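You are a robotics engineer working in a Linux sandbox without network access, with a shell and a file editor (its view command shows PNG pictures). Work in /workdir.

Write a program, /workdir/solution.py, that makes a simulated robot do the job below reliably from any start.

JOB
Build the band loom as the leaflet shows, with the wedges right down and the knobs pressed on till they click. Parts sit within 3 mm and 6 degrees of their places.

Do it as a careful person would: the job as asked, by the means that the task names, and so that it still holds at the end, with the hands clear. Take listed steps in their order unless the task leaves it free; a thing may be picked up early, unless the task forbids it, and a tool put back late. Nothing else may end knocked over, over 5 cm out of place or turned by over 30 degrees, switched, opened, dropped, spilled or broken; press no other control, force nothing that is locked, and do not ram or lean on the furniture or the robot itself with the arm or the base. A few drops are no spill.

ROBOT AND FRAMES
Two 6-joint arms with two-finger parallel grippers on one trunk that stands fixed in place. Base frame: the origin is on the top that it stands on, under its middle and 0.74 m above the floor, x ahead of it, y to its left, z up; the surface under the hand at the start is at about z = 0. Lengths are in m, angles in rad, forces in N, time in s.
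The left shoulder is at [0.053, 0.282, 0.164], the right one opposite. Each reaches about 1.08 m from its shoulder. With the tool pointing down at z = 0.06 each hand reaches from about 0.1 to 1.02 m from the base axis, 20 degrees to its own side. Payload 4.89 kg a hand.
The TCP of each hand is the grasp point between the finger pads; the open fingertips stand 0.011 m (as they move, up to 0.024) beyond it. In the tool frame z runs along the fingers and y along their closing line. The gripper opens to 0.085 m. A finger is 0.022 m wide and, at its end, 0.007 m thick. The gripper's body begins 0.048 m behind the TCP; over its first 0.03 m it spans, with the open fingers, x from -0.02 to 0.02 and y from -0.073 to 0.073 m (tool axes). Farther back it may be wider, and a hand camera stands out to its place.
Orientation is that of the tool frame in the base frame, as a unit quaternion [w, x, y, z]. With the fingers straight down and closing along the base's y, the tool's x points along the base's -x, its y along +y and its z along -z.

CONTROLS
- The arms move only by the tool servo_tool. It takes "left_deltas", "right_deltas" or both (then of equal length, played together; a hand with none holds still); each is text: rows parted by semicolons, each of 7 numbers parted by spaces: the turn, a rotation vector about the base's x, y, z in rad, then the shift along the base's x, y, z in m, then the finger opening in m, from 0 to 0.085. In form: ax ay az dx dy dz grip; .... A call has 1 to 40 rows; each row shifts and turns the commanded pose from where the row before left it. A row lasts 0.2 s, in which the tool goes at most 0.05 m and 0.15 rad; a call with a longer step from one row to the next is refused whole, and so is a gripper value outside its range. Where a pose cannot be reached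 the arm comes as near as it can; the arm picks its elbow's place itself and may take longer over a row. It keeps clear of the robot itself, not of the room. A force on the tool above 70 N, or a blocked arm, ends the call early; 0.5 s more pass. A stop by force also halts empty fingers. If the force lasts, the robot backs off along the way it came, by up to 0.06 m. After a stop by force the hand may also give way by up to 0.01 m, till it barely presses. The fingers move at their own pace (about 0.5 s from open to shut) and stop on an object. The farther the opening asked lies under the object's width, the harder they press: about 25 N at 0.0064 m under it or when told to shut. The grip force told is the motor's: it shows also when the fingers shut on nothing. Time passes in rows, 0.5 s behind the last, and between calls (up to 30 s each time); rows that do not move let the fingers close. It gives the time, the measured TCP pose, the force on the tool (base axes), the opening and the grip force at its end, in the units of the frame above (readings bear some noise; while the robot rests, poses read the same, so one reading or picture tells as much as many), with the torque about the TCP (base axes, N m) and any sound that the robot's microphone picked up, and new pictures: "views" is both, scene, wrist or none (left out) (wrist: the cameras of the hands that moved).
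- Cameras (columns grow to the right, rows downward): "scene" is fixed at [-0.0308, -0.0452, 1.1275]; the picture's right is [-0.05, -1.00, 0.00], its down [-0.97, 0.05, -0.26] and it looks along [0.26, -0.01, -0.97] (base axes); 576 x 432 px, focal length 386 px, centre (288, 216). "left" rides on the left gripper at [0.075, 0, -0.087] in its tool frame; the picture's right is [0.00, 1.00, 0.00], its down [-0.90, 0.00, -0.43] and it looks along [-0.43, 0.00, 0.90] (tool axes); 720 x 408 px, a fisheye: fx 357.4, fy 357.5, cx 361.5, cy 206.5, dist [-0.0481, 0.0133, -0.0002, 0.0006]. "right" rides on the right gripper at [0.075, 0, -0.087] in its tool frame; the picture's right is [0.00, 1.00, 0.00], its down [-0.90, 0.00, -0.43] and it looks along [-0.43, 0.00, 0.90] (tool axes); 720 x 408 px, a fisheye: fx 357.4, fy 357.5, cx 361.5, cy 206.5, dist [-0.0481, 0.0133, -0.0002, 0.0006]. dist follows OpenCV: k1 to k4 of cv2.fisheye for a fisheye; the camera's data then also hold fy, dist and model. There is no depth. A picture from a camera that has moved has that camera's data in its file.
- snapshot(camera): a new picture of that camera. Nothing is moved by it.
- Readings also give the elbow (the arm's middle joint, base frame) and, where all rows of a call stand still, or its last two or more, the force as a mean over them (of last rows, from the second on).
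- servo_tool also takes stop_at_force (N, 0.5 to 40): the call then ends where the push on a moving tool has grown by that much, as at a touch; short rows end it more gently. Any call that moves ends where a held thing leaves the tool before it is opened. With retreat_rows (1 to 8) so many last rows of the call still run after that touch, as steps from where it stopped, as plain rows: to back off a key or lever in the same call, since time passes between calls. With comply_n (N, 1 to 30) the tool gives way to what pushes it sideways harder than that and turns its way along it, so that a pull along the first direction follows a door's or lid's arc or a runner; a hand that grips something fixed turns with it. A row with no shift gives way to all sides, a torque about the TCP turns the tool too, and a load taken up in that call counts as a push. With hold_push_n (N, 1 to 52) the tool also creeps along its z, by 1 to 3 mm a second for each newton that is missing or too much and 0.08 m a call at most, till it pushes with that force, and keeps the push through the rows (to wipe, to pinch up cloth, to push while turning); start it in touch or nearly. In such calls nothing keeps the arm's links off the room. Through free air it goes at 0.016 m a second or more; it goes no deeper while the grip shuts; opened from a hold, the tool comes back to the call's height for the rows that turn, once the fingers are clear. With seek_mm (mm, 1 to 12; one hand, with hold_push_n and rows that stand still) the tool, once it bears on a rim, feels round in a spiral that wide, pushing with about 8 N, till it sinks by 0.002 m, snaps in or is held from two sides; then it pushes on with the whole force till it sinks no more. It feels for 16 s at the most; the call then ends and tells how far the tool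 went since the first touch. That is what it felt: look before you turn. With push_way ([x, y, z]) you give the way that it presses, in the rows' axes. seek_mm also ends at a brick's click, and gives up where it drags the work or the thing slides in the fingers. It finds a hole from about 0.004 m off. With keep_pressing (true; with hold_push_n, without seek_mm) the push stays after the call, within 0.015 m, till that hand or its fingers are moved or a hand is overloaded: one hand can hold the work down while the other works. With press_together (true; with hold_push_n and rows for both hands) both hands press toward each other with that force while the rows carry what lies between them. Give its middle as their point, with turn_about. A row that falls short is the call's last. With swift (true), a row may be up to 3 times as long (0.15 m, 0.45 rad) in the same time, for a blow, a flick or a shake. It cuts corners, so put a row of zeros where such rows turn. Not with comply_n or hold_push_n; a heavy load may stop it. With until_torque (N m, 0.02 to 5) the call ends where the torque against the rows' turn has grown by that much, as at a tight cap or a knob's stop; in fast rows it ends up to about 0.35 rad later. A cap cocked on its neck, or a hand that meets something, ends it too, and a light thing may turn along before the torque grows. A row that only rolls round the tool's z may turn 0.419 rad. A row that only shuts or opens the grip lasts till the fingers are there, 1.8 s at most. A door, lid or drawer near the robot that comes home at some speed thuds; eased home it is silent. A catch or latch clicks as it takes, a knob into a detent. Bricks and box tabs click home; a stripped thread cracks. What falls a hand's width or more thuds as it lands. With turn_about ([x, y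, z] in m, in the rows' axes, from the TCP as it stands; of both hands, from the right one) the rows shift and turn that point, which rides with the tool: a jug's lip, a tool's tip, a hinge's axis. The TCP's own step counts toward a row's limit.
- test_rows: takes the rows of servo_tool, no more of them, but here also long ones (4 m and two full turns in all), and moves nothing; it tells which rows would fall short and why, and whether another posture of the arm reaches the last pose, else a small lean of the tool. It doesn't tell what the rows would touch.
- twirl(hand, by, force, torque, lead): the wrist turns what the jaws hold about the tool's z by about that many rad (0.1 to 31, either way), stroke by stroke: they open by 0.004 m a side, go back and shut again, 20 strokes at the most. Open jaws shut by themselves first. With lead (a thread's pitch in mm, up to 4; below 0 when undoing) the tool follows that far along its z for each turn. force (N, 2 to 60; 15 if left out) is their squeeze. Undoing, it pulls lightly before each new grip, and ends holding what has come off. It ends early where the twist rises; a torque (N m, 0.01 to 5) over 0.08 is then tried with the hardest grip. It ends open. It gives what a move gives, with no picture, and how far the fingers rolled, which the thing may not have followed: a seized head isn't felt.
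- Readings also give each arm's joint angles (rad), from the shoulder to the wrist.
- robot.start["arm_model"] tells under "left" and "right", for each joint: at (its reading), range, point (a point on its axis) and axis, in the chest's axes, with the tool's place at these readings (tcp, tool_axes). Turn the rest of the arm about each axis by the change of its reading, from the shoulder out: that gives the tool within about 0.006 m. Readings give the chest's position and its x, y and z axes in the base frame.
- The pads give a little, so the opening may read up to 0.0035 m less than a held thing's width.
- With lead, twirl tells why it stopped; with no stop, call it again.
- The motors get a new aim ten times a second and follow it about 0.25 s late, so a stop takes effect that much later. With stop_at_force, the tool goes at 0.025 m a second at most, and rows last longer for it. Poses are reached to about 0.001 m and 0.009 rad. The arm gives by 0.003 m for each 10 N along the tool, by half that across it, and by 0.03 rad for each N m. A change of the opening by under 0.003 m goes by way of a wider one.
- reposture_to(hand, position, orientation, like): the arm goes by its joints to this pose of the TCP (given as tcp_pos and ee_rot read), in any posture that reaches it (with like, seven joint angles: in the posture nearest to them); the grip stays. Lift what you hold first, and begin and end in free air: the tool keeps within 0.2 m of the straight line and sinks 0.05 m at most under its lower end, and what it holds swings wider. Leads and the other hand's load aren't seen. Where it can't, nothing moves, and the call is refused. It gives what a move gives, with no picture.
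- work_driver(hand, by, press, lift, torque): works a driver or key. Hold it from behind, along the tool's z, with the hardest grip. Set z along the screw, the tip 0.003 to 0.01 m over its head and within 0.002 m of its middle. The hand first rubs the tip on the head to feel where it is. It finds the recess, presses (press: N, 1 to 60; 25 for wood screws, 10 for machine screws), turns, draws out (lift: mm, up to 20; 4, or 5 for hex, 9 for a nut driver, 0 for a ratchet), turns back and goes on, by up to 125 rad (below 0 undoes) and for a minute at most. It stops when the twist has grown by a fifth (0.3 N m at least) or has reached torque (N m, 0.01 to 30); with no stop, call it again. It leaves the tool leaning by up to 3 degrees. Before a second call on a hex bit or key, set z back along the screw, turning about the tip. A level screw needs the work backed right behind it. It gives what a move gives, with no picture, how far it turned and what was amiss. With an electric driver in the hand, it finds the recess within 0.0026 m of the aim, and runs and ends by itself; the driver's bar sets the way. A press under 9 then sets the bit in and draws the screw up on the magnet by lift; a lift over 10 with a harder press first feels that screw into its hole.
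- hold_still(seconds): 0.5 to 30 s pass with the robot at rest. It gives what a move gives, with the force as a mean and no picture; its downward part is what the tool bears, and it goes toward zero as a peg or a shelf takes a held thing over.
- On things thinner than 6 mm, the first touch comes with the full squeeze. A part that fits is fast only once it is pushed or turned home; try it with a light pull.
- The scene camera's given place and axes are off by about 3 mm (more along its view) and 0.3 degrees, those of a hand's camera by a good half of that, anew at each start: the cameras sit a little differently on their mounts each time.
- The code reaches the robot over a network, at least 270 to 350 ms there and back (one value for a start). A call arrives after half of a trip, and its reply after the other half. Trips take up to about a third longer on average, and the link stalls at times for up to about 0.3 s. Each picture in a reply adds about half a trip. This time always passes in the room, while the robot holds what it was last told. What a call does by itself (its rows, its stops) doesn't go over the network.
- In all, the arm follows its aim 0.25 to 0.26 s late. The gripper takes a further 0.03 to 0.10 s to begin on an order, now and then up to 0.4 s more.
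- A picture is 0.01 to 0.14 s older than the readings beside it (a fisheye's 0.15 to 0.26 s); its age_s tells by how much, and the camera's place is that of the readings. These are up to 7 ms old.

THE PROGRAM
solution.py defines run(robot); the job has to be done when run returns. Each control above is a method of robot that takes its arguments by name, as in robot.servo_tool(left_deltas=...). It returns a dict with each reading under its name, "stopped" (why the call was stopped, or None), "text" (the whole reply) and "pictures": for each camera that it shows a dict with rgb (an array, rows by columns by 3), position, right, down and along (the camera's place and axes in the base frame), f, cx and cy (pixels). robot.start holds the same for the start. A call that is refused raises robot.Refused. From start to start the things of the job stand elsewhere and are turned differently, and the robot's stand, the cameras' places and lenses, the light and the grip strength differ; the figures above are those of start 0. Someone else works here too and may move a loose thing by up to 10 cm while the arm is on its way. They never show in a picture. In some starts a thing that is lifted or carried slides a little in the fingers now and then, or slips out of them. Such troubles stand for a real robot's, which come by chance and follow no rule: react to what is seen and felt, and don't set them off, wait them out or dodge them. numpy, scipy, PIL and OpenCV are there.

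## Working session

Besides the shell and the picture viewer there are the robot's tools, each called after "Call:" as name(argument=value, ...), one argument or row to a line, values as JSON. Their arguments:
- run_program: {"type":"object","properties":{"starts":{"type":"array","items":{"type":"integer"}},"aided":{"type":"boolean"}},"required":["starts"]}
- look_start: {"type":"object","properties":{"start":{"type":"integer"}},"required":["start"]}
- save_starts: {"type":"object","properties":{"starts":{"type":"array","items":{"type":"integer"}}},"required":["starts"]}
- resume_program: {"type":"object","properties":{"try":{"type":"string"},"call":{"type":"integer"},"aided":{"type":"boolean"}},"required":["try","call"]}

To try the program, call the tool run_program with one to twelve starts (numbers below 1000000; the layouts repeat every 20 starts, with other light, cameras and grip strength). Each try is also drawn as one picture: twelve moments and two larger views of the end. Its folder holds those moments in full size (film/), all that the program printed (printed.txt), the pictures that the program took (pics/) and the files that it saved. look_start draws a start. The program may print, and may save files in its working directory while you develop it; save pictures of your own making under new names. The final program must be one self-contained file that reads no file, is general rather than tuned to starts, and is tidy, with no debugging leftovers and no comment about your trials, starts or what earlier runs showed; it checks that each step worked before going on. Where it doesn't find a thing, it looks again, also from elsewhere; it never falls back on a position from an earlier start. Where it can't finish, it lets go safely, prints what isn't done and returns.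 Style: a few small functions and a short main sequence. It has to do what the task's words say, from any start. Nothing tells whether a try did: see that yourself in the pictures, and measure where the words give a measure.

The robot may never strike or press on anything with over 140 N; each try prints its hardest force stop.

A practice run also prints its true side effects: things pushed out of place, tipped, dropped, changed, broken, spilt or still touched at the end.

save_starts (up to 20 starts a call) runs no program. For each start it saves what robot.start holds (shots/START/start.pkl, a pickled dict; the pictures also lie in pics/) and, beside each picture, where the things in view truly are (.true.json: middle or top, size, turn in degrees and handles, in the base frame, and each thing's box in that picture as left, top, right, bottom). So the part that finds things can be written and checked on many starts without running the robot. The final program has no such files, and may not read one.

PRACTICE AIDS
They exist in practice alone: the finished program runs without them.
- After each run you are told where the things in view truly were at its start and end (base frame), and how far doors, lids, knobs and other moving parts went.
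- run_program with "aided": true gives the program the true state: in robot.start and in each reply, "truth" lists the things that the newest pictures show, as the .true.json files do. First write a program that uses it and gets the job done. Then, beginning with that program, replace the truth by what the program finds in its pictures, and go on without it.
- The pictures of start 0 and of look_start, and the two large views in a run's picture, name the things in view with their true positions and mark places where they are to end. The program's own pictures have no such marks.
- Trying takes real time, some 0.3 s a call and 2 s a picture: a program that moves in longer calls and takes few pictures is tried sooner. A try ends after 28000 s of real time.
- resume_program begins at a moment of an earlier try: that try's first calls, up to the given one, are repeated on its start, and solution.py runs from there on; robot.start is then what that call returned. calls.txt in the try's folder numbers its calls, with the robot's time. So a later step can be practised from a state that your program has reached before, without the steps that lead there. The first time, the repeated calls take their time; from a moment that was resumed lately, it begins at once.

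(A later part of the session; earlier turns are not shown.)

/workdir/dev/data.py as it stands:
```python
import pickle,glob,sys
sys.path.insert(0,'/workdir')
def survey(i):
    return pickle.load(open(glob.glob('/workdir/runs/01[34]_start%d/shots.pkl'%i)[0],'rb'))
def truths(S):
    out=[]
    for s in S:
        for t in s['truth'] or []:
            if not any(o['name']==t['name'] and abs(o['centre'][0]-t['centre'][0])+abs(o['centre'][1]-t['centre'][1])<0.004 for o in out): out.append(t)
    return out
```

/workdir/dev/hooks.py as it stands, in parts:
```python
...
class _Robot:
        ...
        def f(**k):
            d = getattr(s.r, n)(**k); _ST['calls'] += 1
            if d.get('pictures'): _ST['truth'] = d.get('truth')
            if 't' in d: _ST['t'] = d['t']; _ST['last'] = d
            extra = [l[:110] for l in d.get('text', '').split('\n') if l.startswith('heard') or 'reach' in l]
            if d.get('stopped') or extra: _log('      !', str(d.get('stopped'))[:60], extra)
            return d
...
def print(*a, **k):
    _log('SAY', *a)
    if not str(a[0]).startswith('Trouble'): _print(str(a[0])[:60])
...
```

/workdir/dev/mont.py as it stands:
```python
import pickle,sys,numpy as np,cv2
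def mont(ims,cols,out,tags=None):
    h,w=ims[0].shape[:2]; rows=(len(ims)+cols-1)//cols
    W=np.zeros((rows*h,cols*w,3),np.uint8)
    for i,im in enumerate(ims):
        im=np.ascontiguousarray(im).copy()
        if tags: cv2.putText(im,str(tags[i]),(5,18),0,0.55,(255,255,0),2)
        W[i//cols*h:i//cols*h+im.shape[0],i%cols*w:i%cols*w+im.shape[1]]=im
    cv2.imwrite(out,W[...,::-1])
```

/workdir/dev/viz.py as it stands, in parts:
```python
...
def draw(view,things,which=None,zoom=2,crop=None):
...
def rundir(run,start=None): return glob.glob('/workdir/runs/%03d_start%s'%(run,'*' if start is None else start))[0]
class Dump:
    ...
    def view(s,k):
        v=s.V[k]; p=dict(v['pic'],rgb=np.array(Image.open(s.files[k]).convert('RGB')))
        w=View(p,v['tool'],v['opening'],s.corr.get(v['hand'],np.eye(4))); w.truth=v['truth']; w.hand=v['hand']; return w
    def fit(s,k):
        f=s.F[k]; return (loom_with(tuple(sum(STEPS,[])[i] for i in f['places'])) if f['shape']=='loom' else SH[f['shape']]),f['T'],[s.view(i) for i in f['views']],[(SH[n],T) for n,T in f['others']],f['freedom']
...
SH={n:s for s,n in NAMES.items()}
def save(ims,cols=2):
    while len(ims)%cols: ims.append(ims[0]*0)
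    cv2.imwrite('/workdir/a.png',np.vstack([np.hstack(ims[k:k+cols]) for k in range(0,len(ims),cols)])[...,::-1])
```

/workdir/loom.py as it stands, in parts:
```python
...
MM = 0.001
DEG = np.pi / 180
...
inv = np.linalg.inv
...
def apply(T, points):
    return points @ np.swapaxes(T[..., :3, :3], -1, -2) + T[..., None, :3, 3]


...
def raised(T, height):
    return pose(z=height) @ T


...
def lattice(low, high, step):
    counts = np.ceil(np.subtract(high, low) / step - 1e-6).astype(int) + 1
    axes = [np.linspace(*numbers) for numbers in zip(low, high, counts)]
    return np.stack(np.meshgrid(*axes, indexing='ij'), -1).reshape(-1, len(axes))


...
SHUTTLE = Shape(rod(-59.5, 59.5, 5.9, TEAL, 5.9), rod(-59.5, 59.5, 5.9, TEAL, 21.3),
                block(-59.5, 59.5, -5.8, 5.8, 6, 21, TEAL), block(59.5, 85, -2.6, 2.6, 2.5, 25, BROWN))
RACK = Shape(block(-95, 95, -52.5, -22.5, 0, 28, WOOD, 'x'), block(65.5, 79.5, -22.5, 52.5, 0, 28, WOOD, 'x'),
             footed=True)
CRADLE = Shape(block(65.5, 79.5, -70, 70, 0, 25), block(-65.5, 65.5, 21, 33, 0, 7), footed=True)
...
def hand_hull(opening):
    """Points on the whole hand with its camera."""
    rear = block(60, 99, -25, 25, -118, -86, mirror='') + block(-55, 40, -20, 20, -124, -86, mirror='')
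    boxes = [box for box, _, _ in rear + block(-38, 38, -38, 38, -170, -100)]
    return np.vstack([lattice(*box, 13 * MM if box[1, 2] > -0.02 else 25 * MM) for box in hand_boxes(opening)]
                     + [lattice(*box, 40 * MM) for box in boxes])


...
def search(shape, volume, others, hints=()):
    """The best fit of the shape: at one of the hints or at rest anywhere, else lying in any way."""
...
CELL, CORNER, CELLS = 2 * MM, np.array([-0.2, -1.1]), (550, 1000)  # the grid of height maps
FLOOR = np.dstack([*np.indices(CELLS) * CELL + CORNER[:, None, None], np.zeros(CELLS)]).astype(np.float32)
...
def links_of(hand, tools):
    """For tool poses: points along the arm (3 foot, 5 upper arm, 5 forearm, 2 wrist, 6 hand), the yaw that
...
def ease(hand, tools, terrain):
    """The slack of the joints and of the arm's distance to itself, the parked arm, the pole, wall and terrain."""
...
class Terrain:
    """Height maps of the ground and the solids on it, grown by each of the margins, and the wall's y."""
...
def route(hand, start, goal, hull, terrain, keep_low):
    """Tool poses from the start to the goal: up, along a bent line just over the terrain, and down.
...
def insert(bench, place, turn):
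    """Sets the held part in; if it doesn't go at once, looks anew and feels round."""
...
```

```bash
cd /workdir; grep -n "PICK shuttle" runs/023_start62/log.txt | head -3; sed -n '/PICK shuttle/,+32p' runs/023_start62/log.txt | head -50 | cut -c1-170; cat > /tmp/v1.py <<'E'
import sys; sys.path.insert(0,'/workdir/dev')
from viz import *
D=Dump(rundir(23,62))
ks=[k for k,f in enumerate(D.F) if f['shape']=='shuttle']
print([(k,D.F[k]['who'],D.F[k]['views']) for k in ks[:12]])
ims=[]
for k in ks[1:3]:
    sh,T0,V,O,fr=D.fit(k)
    ims.append(draw(V[0],[(sh,D.F[k]['result'][0])]+O,None,2))
save(ims,1)
E
rm -f a.png; OMP_NUM_THREADS=1 python3 /tmp/v1.py
```

```text
225:[225] PICK shuttle right at 339 -451 0 lean 20 cost 6.2 t=621 cpu=129
341:[305] PICK shuttle right at 340 -452 0 lean 20 cost 6.2 t=780 cpu=145
457:[381] PICK shuttle right at 340 -453 0 lean 0 cost 6.6 t=927 cpu=162
[225] PICK shuttle right at 339 -451 0 lean 20 cost 6.2 t=621 cpu=129
[228]     fit#74 pick shuttle v60 q0.42 n82 d 0.2 1.1 0.0 / 0.0 0.0 0.3 err -0 -0 -0
[230]     push 40 left 1.2 f -0.3 -0.2 -1.2
[231]     grip 0 -> 10.9
[233]   insert 0 -62 46
[234]     fit#75 loom_f loom v61 q0.37 n901 d 1.0 1.5 0.0 / 0.0 0.0 0.1 err -2 -3 0
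[234]     fit#76 notch side v61 q0.12 n16 d 0.0 0.1 0.0 / 0.0 0.0 0.0 err -2 -2 -0
[234]     fit#77 notch side v61 q0.53 n190 d -0.3 -0.1 -0.0 / 0.0 0.0 0.1 err -1 -2 -0
[235]     bring 6.6 -3.2 -2.3 1.3 0.5 -2.1
[236]       ! stopped in row 5 (right hand): the force on the tool changed []
[236]     push 29 left 25.2 f 0.5 0.6 0.5
[237]     bring 1.9 0.9 4.7 0.2 -0.4 0.0
[238]     fit#78 loom_f loom v62 q0.38 n838 d 0.1 -0.1 0.0 / 0.0 0.0 0.1 err -2 -2 0
[238]     fit#79 notch side v62 q0.10 n15 d -0.0 0.0 0.0 / 0.0 0.0 0.0 err -2 -1 -0
[238]     fit#80 notch side v62 q0.56 n188 d -0.5 -0.1 0.0 / 0.0 0.0 0.0 err -1 -2 -0
[239]     bring 1.9 0.9 4.7 -0.0 -1.1 0.0
[240]       ! stopped in row 5 (right hand): the force on the tool changed []
[240]     push 27 left 23.5 f 0.2 -0.4 0.6
[241]     bring -3.8 1.2 -4.4 -0.1 0.6 0.3
[242]     fit#81 loom_f loom v63 q0.38 n863 d -0.2 -0.3 0.0 / 0.0 0.0 -0.0 err -2 -2 0
[242]     fit#82 notch side v63 q0.28 n17 d -0.0 0.1 0.0 / 0.0 0.0 0.0 err -2 -1 -0
[242]     fit#83 notch side v63 q0.51 n196 d -0.4 -0.1 0.0 / 0.0 0.0 0.1 err -1 -2 -0
[243]     bring -3.4 1.1 -2.1 -0.6 0.1 0.3
[244]       ! stopped in row 4 (right hand): the force on the tool changed []
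[244]     push 27 left 22.6 f 0.2 -1.0 1.1
[245]     bring 4.4 0.8 -3.5 -0.4 0.0 0.3
[246]     fit#84 loom_f loom v64 q0.37 n847 d 0.2 0.5 0.0 / 0.0 0.0 -0.1 err -2 -3 0
[246]     fit#85 notch side v64 q0.09 n15 d -0.0 0.0 0.0 / 0.0 0.0 0.0 err -2 -2 -0
[246]     fit#86 notch side v64 q0.54 n192 d -0.4 -0.1 0.0 / 0.0 0.0 0.1 err -1 -2 -0
[247]     bring 4.4 0.8 -4.1 0.2 -0.5 0.5
[248]       ! stopped in row 5 (right hand): the force on the tool changed []
[248]     push 26 left 22.4 f 0.2 0.1 0.1
[249]     bring -0.3 5.0 2.9 -0.5 -0.8 0.4
[305] PICK shuttle right at 340 -452 0 lean 20 cost 6.2 t=780 cpu=145
[307]     fit#121 pick shuttle v79 q0.36 n81 d 0.0 0.1 0.0 / 0.0 0.0 0.3 err -1 -2 -0
[309]     push 40 left 0.3 f 0.3 -0.1 0.2
[310]     grip 0 -> 11.1
[311]   insert 0 -62 46
[312]     fit#122 loom_f loom v80 q0.38 n885 d 0.1 0.4 -0.0 / 0.0 0.0 0.2 err -1 -2 0
[312]     fit#123 notch side v80 q0.34 n16 d -0.0 -0.0 0.0 / 0.0 0.0 -0.0 err -3 -4 -0
[312]     fit#124 notch side v80 q0.57 n181 d -0.0 -0.1 0.0 / 0.0 0.0 -0.1 err -0 -1 -0
[313]     bring -3.7 -0.9 -3.5 1.0 0.6 -0.3
[314]       ! stopped in row 5 (right hand): the force on the tool changed []
[314]     push 27 left 23.0 f -0.1 1.1 -1.1
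[315]     bring -3.3 1.1 -1.5 0.0 -0.1 0.4
[316]     fit#125 loom_f loom v81 q0.37 n849 d -0.2 0.1 -0.0 / 0.0 0.0 0.1 err -1 -2 0
[316]     fit#126 notch side v81 q0.21 n15 d 0.0 -0.1 0.0 / 0.0 0.0 -0.0 err -3 -4 -0
[316]     fit#127 notch side v81 q0.55 n185 d 0.1 -0.1 0.0 / 0.0 0.0 -0.2 err -0 -1 -0
[317]     bring -3.3 1.1 0.1 0.5 -0.3 -0.4
[318]       ! stopped in row 5 (right hand): the force on the tool changed []
[(74, 'pick', [60]), (90, 'hand', [66]), (121, 'pick', [79]), (137, 'hand', [85]), (168, 'pick', [98]), (184, 'hand', [104]), (215, 'pick', [117]), (231, 'hand', [123]), (262, 'pick', [136]), (278, 'hand', [142]), (309, 'pick', [155]), (325, 'hand', [161])]
```

View /workdir/a.png

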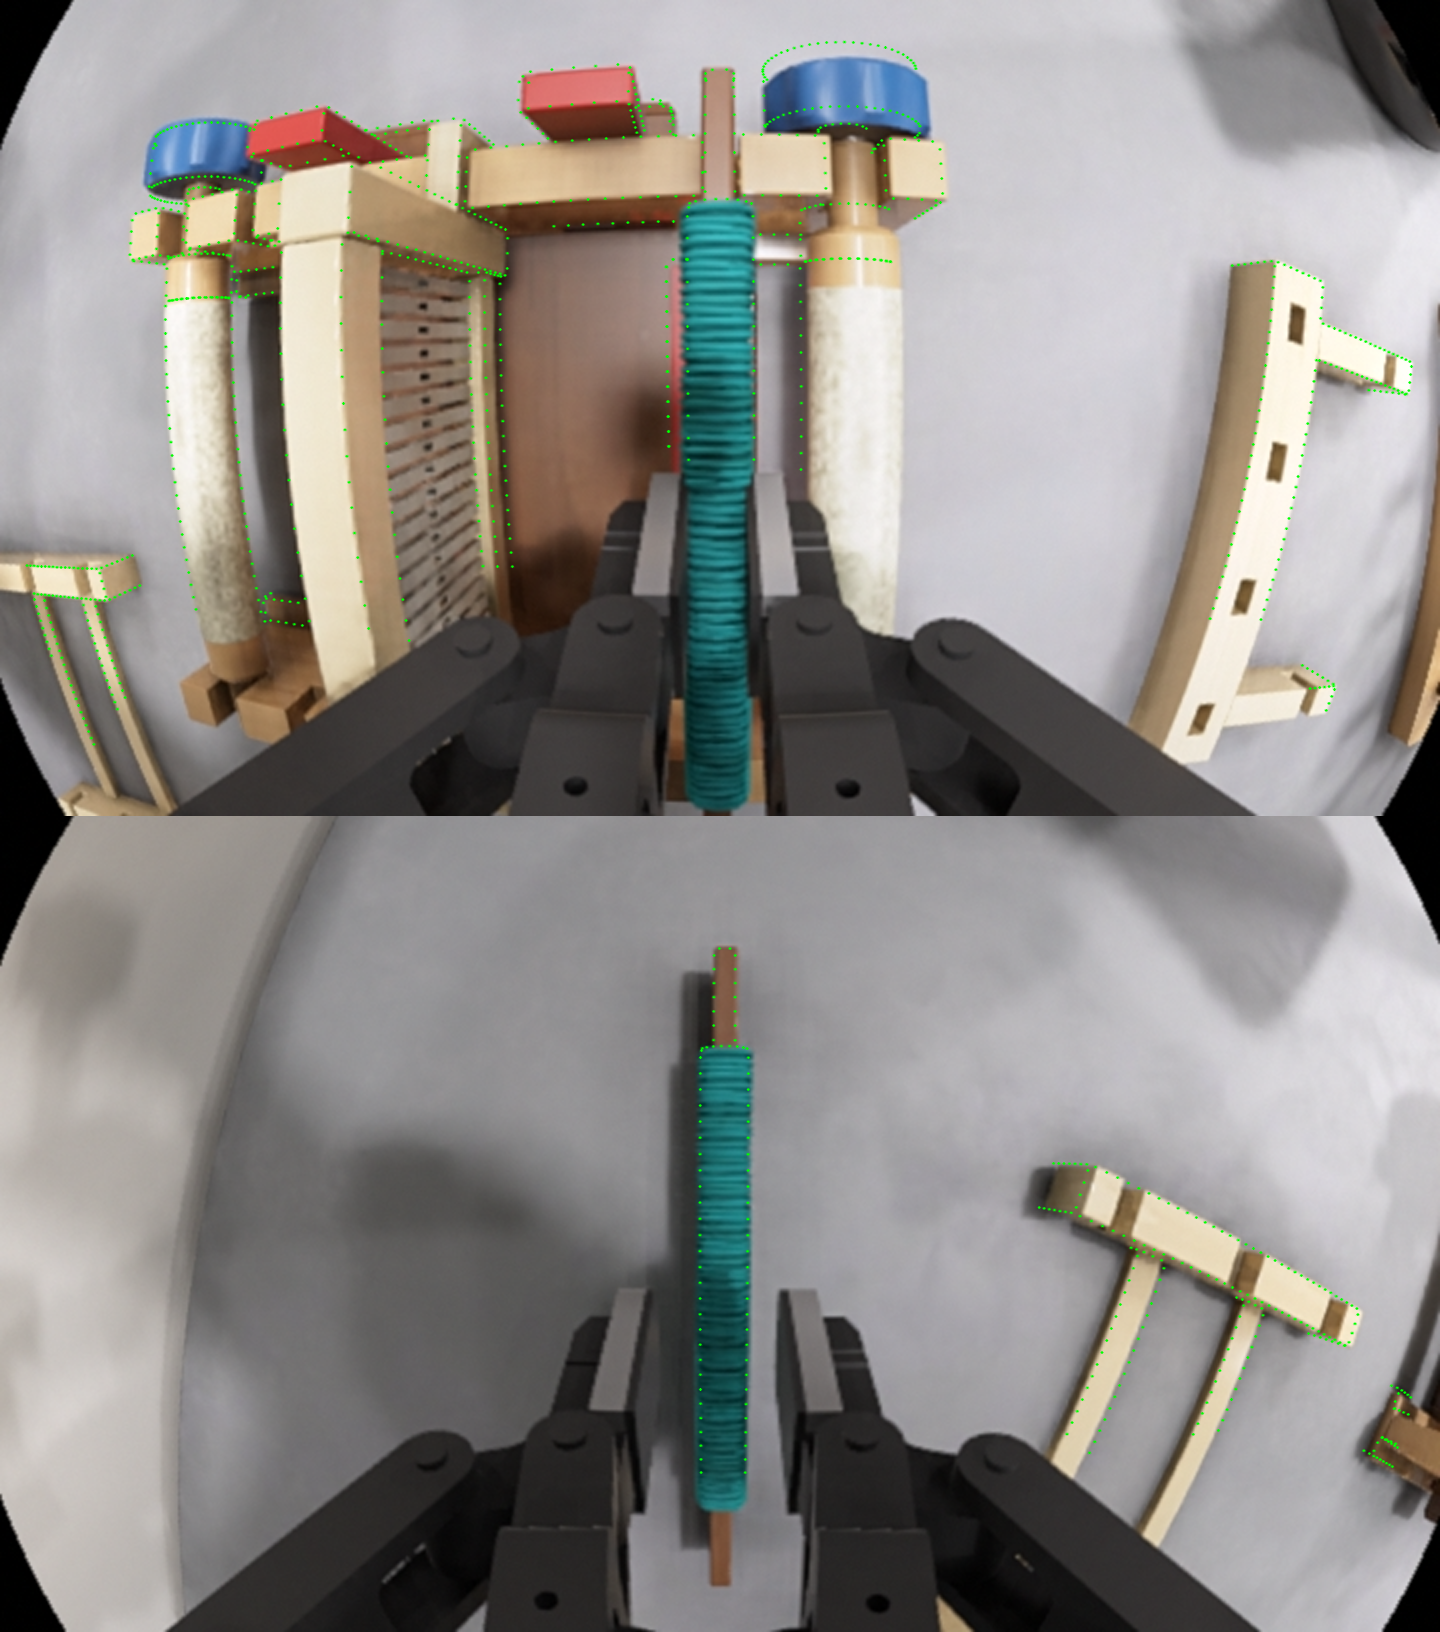

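```bash
cd /workdir; cat > /tmp/st.py <<'E'
import sys,re,glob
for d in sorted(glob.glob('runs/%s_*'%sys.argv[1])):
    cur=None; out=[]
    for l in open(d+'/log.txt'):
        m=re.search(r'PICK (\w+) (\w+).* lean (\d+)',l)
        if m: cur=m.group(1); ins=False; lean=m.group(3)
        if ' insert ' in l: ins=True; out.append('\n   %s/%s:'%(cur,lean)) if cur in('beam','heddle','shuttle') else out.append(' | '+cur[0]+':')
        m=re.search(r'push (\d+) left (\S+)',l)
        if m and cur and ins: out.append(' '+m.group(2))
        if 'CLICK' in l or 'SAY' in l: ins=False
    print(d,''.join(out)[:900])
E
python3 /tmp/st.py 023
```

```text
runs/023_start60  | s: 6.0 -1.5 3.9 | s: 6.0 0.4 1.1 | w: 4.7 | w: 6.4 | w: 1.1 | w: 3.6
   beam/20: 18.3 16.7 15.3 17.1 15.6 2.8
   beam/20: 23.1 24.1 15.7 17.1 16.2 16.9 16.5 15.1 17.7 1.6 | k: -0.9 0.1 | k: 1.3 1.8
   heddle/20: 27.6 25.4 26.5 26.1 25.6 28.7 3.2
   shuttle/20: 26.3 22.4 4.8
   shuttle/0: 25.8 24.5 24.2 23.8 24.4 20.9 23.8 21.2 21.9
   shuttle/7: 24.3 24.5 23.7 23.5 24.1 23.9 24.0 16.6 15.4 16.3 15.6 16.5 3.9
   shuttle/2: 23.7
runs/023_start61  | s: 5.9 0.5 0.7 | s: 5.8 0.1 24.0 6.4 8.2 -0.5 | w: 4.2 | w: 2.9 | w: 4.8 | w: 4.1
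   beam/4: 3.8
   beam/0: 4.5 | k: 1.4 1.6 | k: 1.3 0.7
   heddle/0: 4.9
   shuttle/0: 22.5 23.6 23.1 13.9 14.0 3.8
   shuttle/3: 22.5 23.5 23.0 23.4 23.1 15.9 15.0 5.1
runs/023_start62  | s: 6.3 0.1 -0.1 | s: 5.1 1.6 14.1 5.7 0.8 2.3 | w: 4.2 | w: 2.4 | w: 2.3 | w: 4.3
   beam/0: 3.5
   beam/0: 3.6 | k: 0.8 1.0 | k: -0.2 -0.2
   heddle/0: 3.8
   shuttle/20: 25.2 23.5 22.6 22.4 22.3 22.9 22.3 15.0 14.1 13.8 14.2 13.9 13.5 13.3 14.0
   shuttle/20: 23.0 23.2 22.8 22.8 23.0 24.1 23.1 22.4 23.0 23.0 21.9 22.9 21.2 21.5 22.3
   shuttle/0: 22.6 22.3 13.4 12.4 14.3 14.9 15.2 15.1 14.6 14.9 14.5 13.1 13.2 13.1 13.6
   shuttle/20: 21.7 23.0 20.3 17.5 23.7 21.4 22.4 22.2 22.4 20.8 15.8 22.3 19.0 20.6 21.2
   shuttle/0: 23.6 23.0 23.3 23.2 22.4 24.3 23.5 22.8 17.1 15.2 13.9 13.5 13.8 12.5 14.5
   shuttle/0: 21.6 22.7 20.8 22.0 22.3 22.0 23.8 23.7 23.5 23.4 22.3 21.8 22.0 22.3 22.2
   shuttle/20: 22.2 22.7 19.3 23.3 21.9 21.8 22.1 21.1 21.6 15.3 15.0 13.6 12.7 13.5 13.0
   shuttle/0: 25.0 22.3 14.7 14.8 13.1 14.2 13.6 13.1 14.1 14.5 13.8 14.3 13.7 12.3 14.1
   shuttle/0: 24.4 23.4 
runs/023_start63  | s: 6.1 1.0 0.2 | s: 6.0 -0.3 17.7 5.9 1.0 3.8 | w: 3.2 | w: 2.8 | w: 2.3 | w: 5.0
   beam/16: 1.8
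   beam/0: 3.6 | k: -0.7 -0.2 | k: 1.7 0.8 | k: -0.7 -0.3
   heddle/0: 28.0 3.7
   shuttle/0:
runs/023_start64  | s: 6.0 -0.3 -0.2 | s: 6.0 0.5 0.2 | w: 3.7 | w: 2.3 | w: 3.1 | w: 3.2
   beam/0: 4.1
   beam/0: 4.7 | k: 1.1 0.5 | k: -1.4 -0.1
   heddle/20: 29.2 28.8 2.3
   shuttle/20:
runs/023_start68  | s: 5.8 0.5 0.7
runs/023_start74  | s: 5.9 0.5 0.5 | s: 6.0 0.8 -0.4 | w: 3.4 | w: 2.2 | w: 3.0 | w: 2.4
   beam/20: 18.2 14.4 21.4 19.6 7.5
   beam/20: 24.4 23.1 20.6 21.3 19.1 4.9 | k: 0.0 -0.3 | k: -1.2 -1.0
   heddle/0: 28.0 30.2 26.3 28.0 26.5 5.3
   shuttle/0: 24.7 23.3 23.1 23.1 21.6 22.7 23.4 24.7 20.9 23.1
   shuttle/0: 23.6 22.0 22.1 22.8 22.6 21.4 22.7 21.0 20.0 23.0 22.2 22.6 22.7 23.5 22.9
   shuttle/0: 29.8 29.4 27.6 26.2 26.9 22.6 24.1 22.7 21.9 22.9 24.2 23.1 23.5 22.1 22.4
   shuttle/0: 23.1 22.0 22.2 22.4 22.0 24.1 24.7 22.5 23.0 23.3 22.7 22.8 22.5 22.4 23.7
   shuttle/0: 23.3 23.0 6.2
runs/023_start77  | s: 6.1 0.8 0.5
```

```bash
cd /workdir; for s in 64 63; do echo == $s; sed -n '/PICK heddle/,$p' runs/023_start$s/log.txt | grep -v "notch\|bring" | head -44 | cut -c1-150; done; grep -n "" runs/023_start64/printed.txt | tail -30 | cut -c1-260
```

```text
== 64
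[194] PICK heddle left at 266 359 8 lean 20 cost 2.0 t=546 cpu=123
[196]     fit#64 pick heddle v53 q0.61 n82 d 0.7 -0.2 0.0 / 0.0 0.0 0.1 err 1 1 0
[198]     push 40 left 0.6 f -0.6 -0.1 0.2
[199]     grip 0 -> 12.1
[200]   insert 0 0 40
[201]     fit#65 loom_f loom v54 q0.49 n594 d -2.0 0.2 0.0 / 0.0 0.0 -1.0 err -0 2 0
[203]       ! stopped in row 5 (left hand): the force on the tool changed  []
[203]     push 34 left 29.2 f -0.3 -0.4 1.0
[205]     fit#68 loom_f loom v55 q0.50 n597 d -0.1 -0.0 0.0 / 0.0 0.0 -0.0 err -0 2 0
[207]       ! stopped in row 5 (left hand): the force on the tool changed  []
[207]     push 33 left 28.8 f -0.8 -0.7 0.0
[209]     fit#71 loom_f loom v56 q0.52 n597 d -0.1 0.0 0.0 / 0.0 0.0 0.0 err -0 2 0
[211]       ! stopped in row 17 (left hand): the force on the tool changed []
[211]     push 33 left 2.3 f -0.8 0.9 1.2
[212]     grip 32 -> 31.6
[214]     fit#74 mount loom v57 q0.51 n569 d 0.2 -0.3 0.0 / 0.0 0.0 -0.2 err -0 1 0
[214]     fit#75 sits heddle v57 q0.52 n87 d -0.4 0.0 0.2 / -0.1 0.0 0.1 err 1 -0 0
[214]   is_in heddle True 0.5 0.2
[214] PICK shuttle right at 227 -398 0 lean 20 cost 8.7 t=588 cpu=127
[217]     fit#76 pick shuttle v58 q0.52 n82 d 1.3 0.5 0.0 / 0.0 0.0 0.1 err 2 0 -0
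[219]     push 40 left 0.1 f 0.3 -0.7 0.5
[220]     grip 0 -> 11.1
[221]   insert 0 -62 46
[222]     fit#77 loom_f loom v59 q0.14 n895 d -7.3 -1.8 -0.0 / 0.0 0.0 -2.3 err -14 -39 -1
[222] SAY Trouble: the loom is not where it was.
[224]       ! stopped in row 3 (right hand): the force on the tool changed []
[224]     push 31 left 29.1 f 6.6 13.5 1.7
[225]       ! None ["right hand out of reach, approached as far as the arm can: row 1 (row 1: the arm can't take that pose from thi"]
[225]     grip 22 -> 21.7
[232]   search shuttle q0.56 n378 at 232 -383 6 err 0 -1 0
[232] ASIDE shuttle
[232] SAY Trouble: there is no way to move the shuttle.
[239]   search shuttle q0.47 n411 at 233 -381 6 err 1 1 0
[239] ASIDE shuttle
[239] SAY Trouble: there is no way to move the shuttle.
[246]   search shuttle q0.45 n434 at 230 -356 6 err 0 -1 0
[246] ASIDE shuttle
[246] SAY Trouble: there is no way to move the shuttle.
[253]   search shuttle q0.43 n436 at 232 -382 6 err 0 1 0
[253] ASIDE shuttle
[253] SAY Trouble: there is no way to move the shuttle.
[259]       ! None ["right hand out of reach, approached as far as the arm can: row 1 (row 1: the arm would meet the robot's body; "]
[259] SAY Trouble: the right arm fell short.
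[265]   search shuttle q0.51 n371 at 230 -356 6 err 0 -1 0
== 63
[278] PICK heddle left at 296 303 8 lean 0 cost 1.8 t=800 cpu=161
[280]     fit#88 pick heddle v77 q0.63 n110 d 0.6 -1.3 0.0 / 0.0 0.0 -0.1 err -1 -0 0
[282]     push 40 left 3.1 f -0.2 -0.1 0.2
[282] SAY Trouble: the fingers met something on their way to the heddle.
[283]     grip 32 -> 32.4
[290]     fit#89 locate wedge rack v79,80,78 q0.70 n509 d 0.6 -2.0 -0.0 / 0.0 0.0 -0.4 err -1 -1 -0
[290]   search heddle q0.49 n975 at 297 302 8 err -1 -0 -0
[290] PICK heddle left at 297 302 8 lean 0 cost 1.8 t=835 cpu=166
[292]     fit#90 pick heddle v81 q0.63 n111 d 0.1 0.5 0.0 / 0.0 0.0 -0.0 err -1 0 -0
[294]     push 40 left 0.8 f 1.2 -0.2 -0.3
[295]     grip 0 -> 12.4
[296]   insert 0 0 40
[297]     fit#91 loom_f loom v82 q0.38 n1050 d 1.6 -0.2 0.0 / 0.0 0.0 0.7 err -1 -1 0
[299]       ! stopped in row 6 (left hand): the force on the tool changed  []
[299]     push 35 left 28.0 f -0.2 1.1 0.0
[301]     fit#94 loom_f loom v83 q0.35 n1010 d 0.1 0.0 -0.0 / 0.0 0.0 -0.0 err -1 -1 0
[303]       ! stopped in row 17 (left hand): the force on the tool changed []
[303]     push 34 left 3.7 f 2.1 1.7 -0.2
[304]     grip 32 -> 31.9
[306]     fit#97 mount loom v84 q0.38 n1035 d 0.2 0.2 -0.0 / 0.0 0.0 0.1 err -0 -1 0
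[306]     fit#98 sits heddle v84 q0.67 n111 d -0.3 0.1 -0.0 / -0.0 -0.3 -0.4 err -0 -0 -0
[306]   is_in heddle True 0.3 0.4
[306] PICK shuttle right at 359 -323 10 lean 0 cost 6.1 t=876 cpu=169
[309]     fit#99 pick shuttle v85 q0.51 n136 d 0.2 -1.1 -0.0 / 0.0 0.0 0.2 err -2 -0 0
[311]     push 40 left 0.2 f 0.0 0.4 0.6
[312]     grip 0 -> 11.3
[313]   insert 0 -62 46
[314]     fit#100 loom_f loom v86 q0.28 n998 d -0.1 1.4 0.0 / 0.0 0.0 -0.1 err -2 -1 0
[314] SAY Trouble: the loom is not where it was.
[316]       ! stopped in row 7 (right hand): the force on the tool changed []
[316]     push 31 left 17.6 f 0.7 0.7 -0.1
[317]     grip 22 -> 22.2
[324]     fit#101 locate beam cradle v87,89,88 q0.49 n899 d 0.0 -2.5 0.0 / 0.0 0.0 -0.1 err -1 -3 -1
[324]   search shuttle q0.39 n421 at 360 -323 33 err -2 0 2
[324] ASIDE shuttle
[324] SAY Trouble: there is no way to move the shuttle.
[331]     fit#102 locate beam cradle v91,90,92 q0.54 n785 d 0.1 0.0 0.0 / 0.0 0.0 -0.0 err -1 -3 -1
[331]   search shuttle q0.43 n391 at 360 -324 29 err -2 -0 -0
[331] ASIDE shuttle
[331] SAY Trouble: there is no way to move the shuttle.
[338]     fit#103 locate beam cradle v93,94,95 q0.51 n768 d 0.0 -0.1 0.0 / 0.0 0.0 -0.1 err -1 -3 -1
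[338]   search shuttle q0.42 n355 at 361 -323 28 err -1 0 0
[338] ASIDE shuttle
[338] SAY Trouble: there is no way to move the shuttle.
1:Not done: shuttle not in place.
```

```bash
cd /workdir; sed -n '213,226p' runs/023_start64/calls.txt | cut -c1-200; cat > /tmp/v1.py <<'E'
import sys; sys.path.insert(0,'/workdir/dev')
from viz import *
D=Dump(rundir(23,64))
for k in (57,58,59,60):
    print(k,np.round(D.V[k]['tool'][:3,3],3),np.round(D.V[k]['tool'][:3,2],2),np.round(D.V[k]['tool'][:3,0],2),[(t['name'],t['centre'],t['yaw']) for t in D.V[k]['truth'] if t['name'] in('loom base','stick shuttle')])
save([D.view(k).picture['rgb'] for k in (57,58,59,60)],2)
E
rm -f a.png; OMP_NUM_THREADS=1 python3 /tmp/v1.py
```

```text
213 588.7 s servo_tool
214 589.1 s snapshot
215 594.3 s servo_tool
216 598.1 s servo_tool
217 598.5 s snapshot
218 600.2 s servo_tool
219 603.0 s servo_tool
220 604.2 s servo_tool
221 612.7 s servo_tool
222 613.0 s snapshot
223 621.8 s servo_tool
224 623.3 s servo_tool
225 625.8 s servo_tool
226 627.7 s servo_tool
57 [0.287 0.015 0.181] [-0.07  0.34 -0.94] [-0.18  0.92  0.34] [('loom base', [0.287, 0.018, 0.016], -79.0), ('stick shuttle', [0.227, -0.397, 0.014], -168.0)]
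58 [ 0.234 -0.394  0.091] [-0.34 -0.07 -0.94] [-0.92 -0.19  0.35] [('loom base', [0.287, 0.018, 0.016], -79.0), ('stick shuttle', [0.227, -0.397, 0.014], -168.0)]
59 [0.225 0.016 0.118] [ 0.07 -0.35 -0.93] [ 0.18 -0.92  0.36] [('loom base', [0.297, 0.065, 0.017], -92.0), ('stick shuttle', [0.226, 0.008, 0.092], -79.0)]
60 [ 0.275 -0.403  0.165] [ 0.  0. -1.] [ 0.99 -0.11 -0.  ] [('loom base', [0.297, 0.065, 0.016], -92.0), ('stick shuttle', [0.231, -0.369, 0.006], -176.0)]
```

View /workdir/a.png

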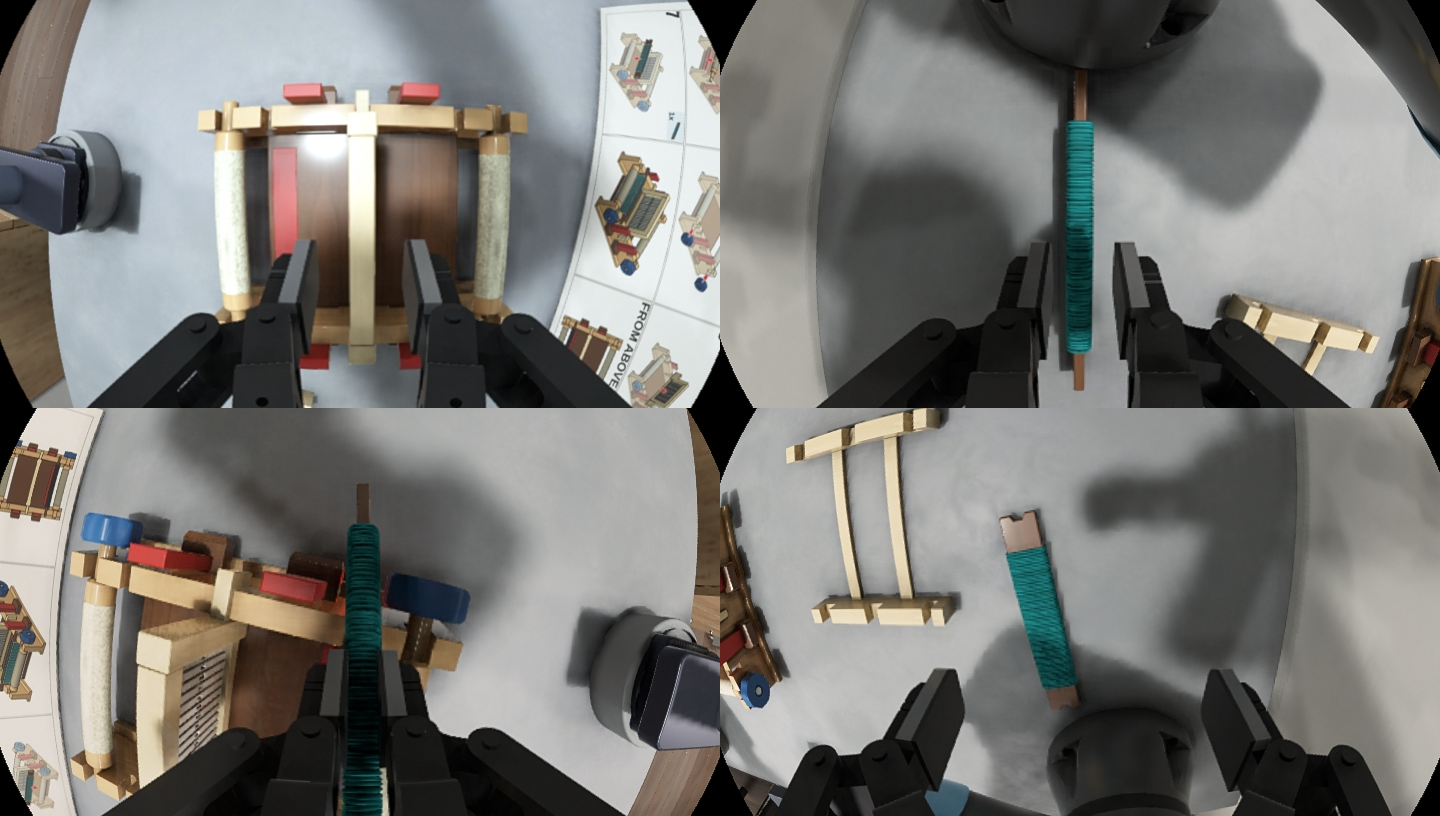

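```bash
cd /workdir; cat > /tmp/r1.py <<'E'
import sys; sys.path.insert(0,'/workdir/dev')
from viz import *
from scipy.spatial import cKDTree
D=Dump(rundir(23,64))
f=D.F[76]; solids=[(SH[n],T) for n,T in f['others']]; S=f['result'][0]
start=raised(D.V[58]['tool'],-0.05); goal=D.V[59]['tool']
off=inv(start)@S
ground=np.zeros(CELLS,np.float32); x,y,_=np.moveaxis(FLOOR,-1,0)
ground[(np.hypot(x, y) < 0.05) | (np.hypot(x - 0.06, np.abs(y) - 0.42) < 0.08)]=0.1
ter=Terrain(ground,solids,-0.7)
hull=np.vstack([hand_hull(0.011),apply(off,SHUTTLE.outline)])
pts=np.vstack([apply(T,lattice(*b,3*MM)) for s,T in solids for b in s.boxes if s not in (RACK,CRADLE)]); tree=cKDTree(pts)
for k in range(3):
    P=route('right',start,goal,hull,ter,True)
    print(len(P))
    for T in P[::2]:
        L,yaw,sl=links_of('right',T[None])
        print('   ',np.round(T[:3,3]*1000),'yaw %d'%(yaw[0]/DEG),'clear %.0f'%(tree.query(apply(T,hull))[0].min()*1000),'links %.0f'%(tree.query(L[0,:15])[0].min()*1000),'ease %.2f'%ease('right',T[None],ter)[0]) if k==0 else None
    print(min(tree.query(apply(T,hull))[0].min()*1000 for T in P))
E
OMP_NUM_THREADS=1 python3 /tmp/r1.py; ls runs/023_start64/film
```

```text
24
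    [ 234. -394.  149.] yaw 11 clear 249 links 229 ease 0.42
    [ 236. -356.  123.] yaw 20 clear 201 links 235 ease 0.72
    [ 236. -320.  123.] yaw 28 clear 167 links 247 ease 1.02
    [ 233. -288.  123.] yaw 36 clear 139 links 262 ease 1.25
    [ 227. -258.  123.] yaw 44 clear 117 links 273 ease 1.39
    [ 218. -230.  123.] yaw 51 clear 79 links 255 ease 1.52
    [ 209. -202.  123.] yaw 58 clear 42 links 243 ease 1.69
    [ 203. -170.  123.] yaw 66 clear 10 links 236 ease 1.93
    [ 202. -132.  122.] yaw 74 clear 10 links 234 ease 2.26
    [205. -88. 121.] yaw 82 clear 9 links 233 ease 1.90
    [214. -37. 120.] yaw 91 clear 9 links 231 ease 1.62
    [225.  16. 119.] yaw 100 clear 11 links 230 ease 1.62
8.89079110536431
24
8.355153804218517
25
8.767677512777931
00_0s.png
01_28s.png
02_62s.png
03_110s.png
04_168s.png
05_221s.png
06_282s.png
07_353s.png
08_450s.png
09_622s.png
10_785s.png
11_925s.png
```

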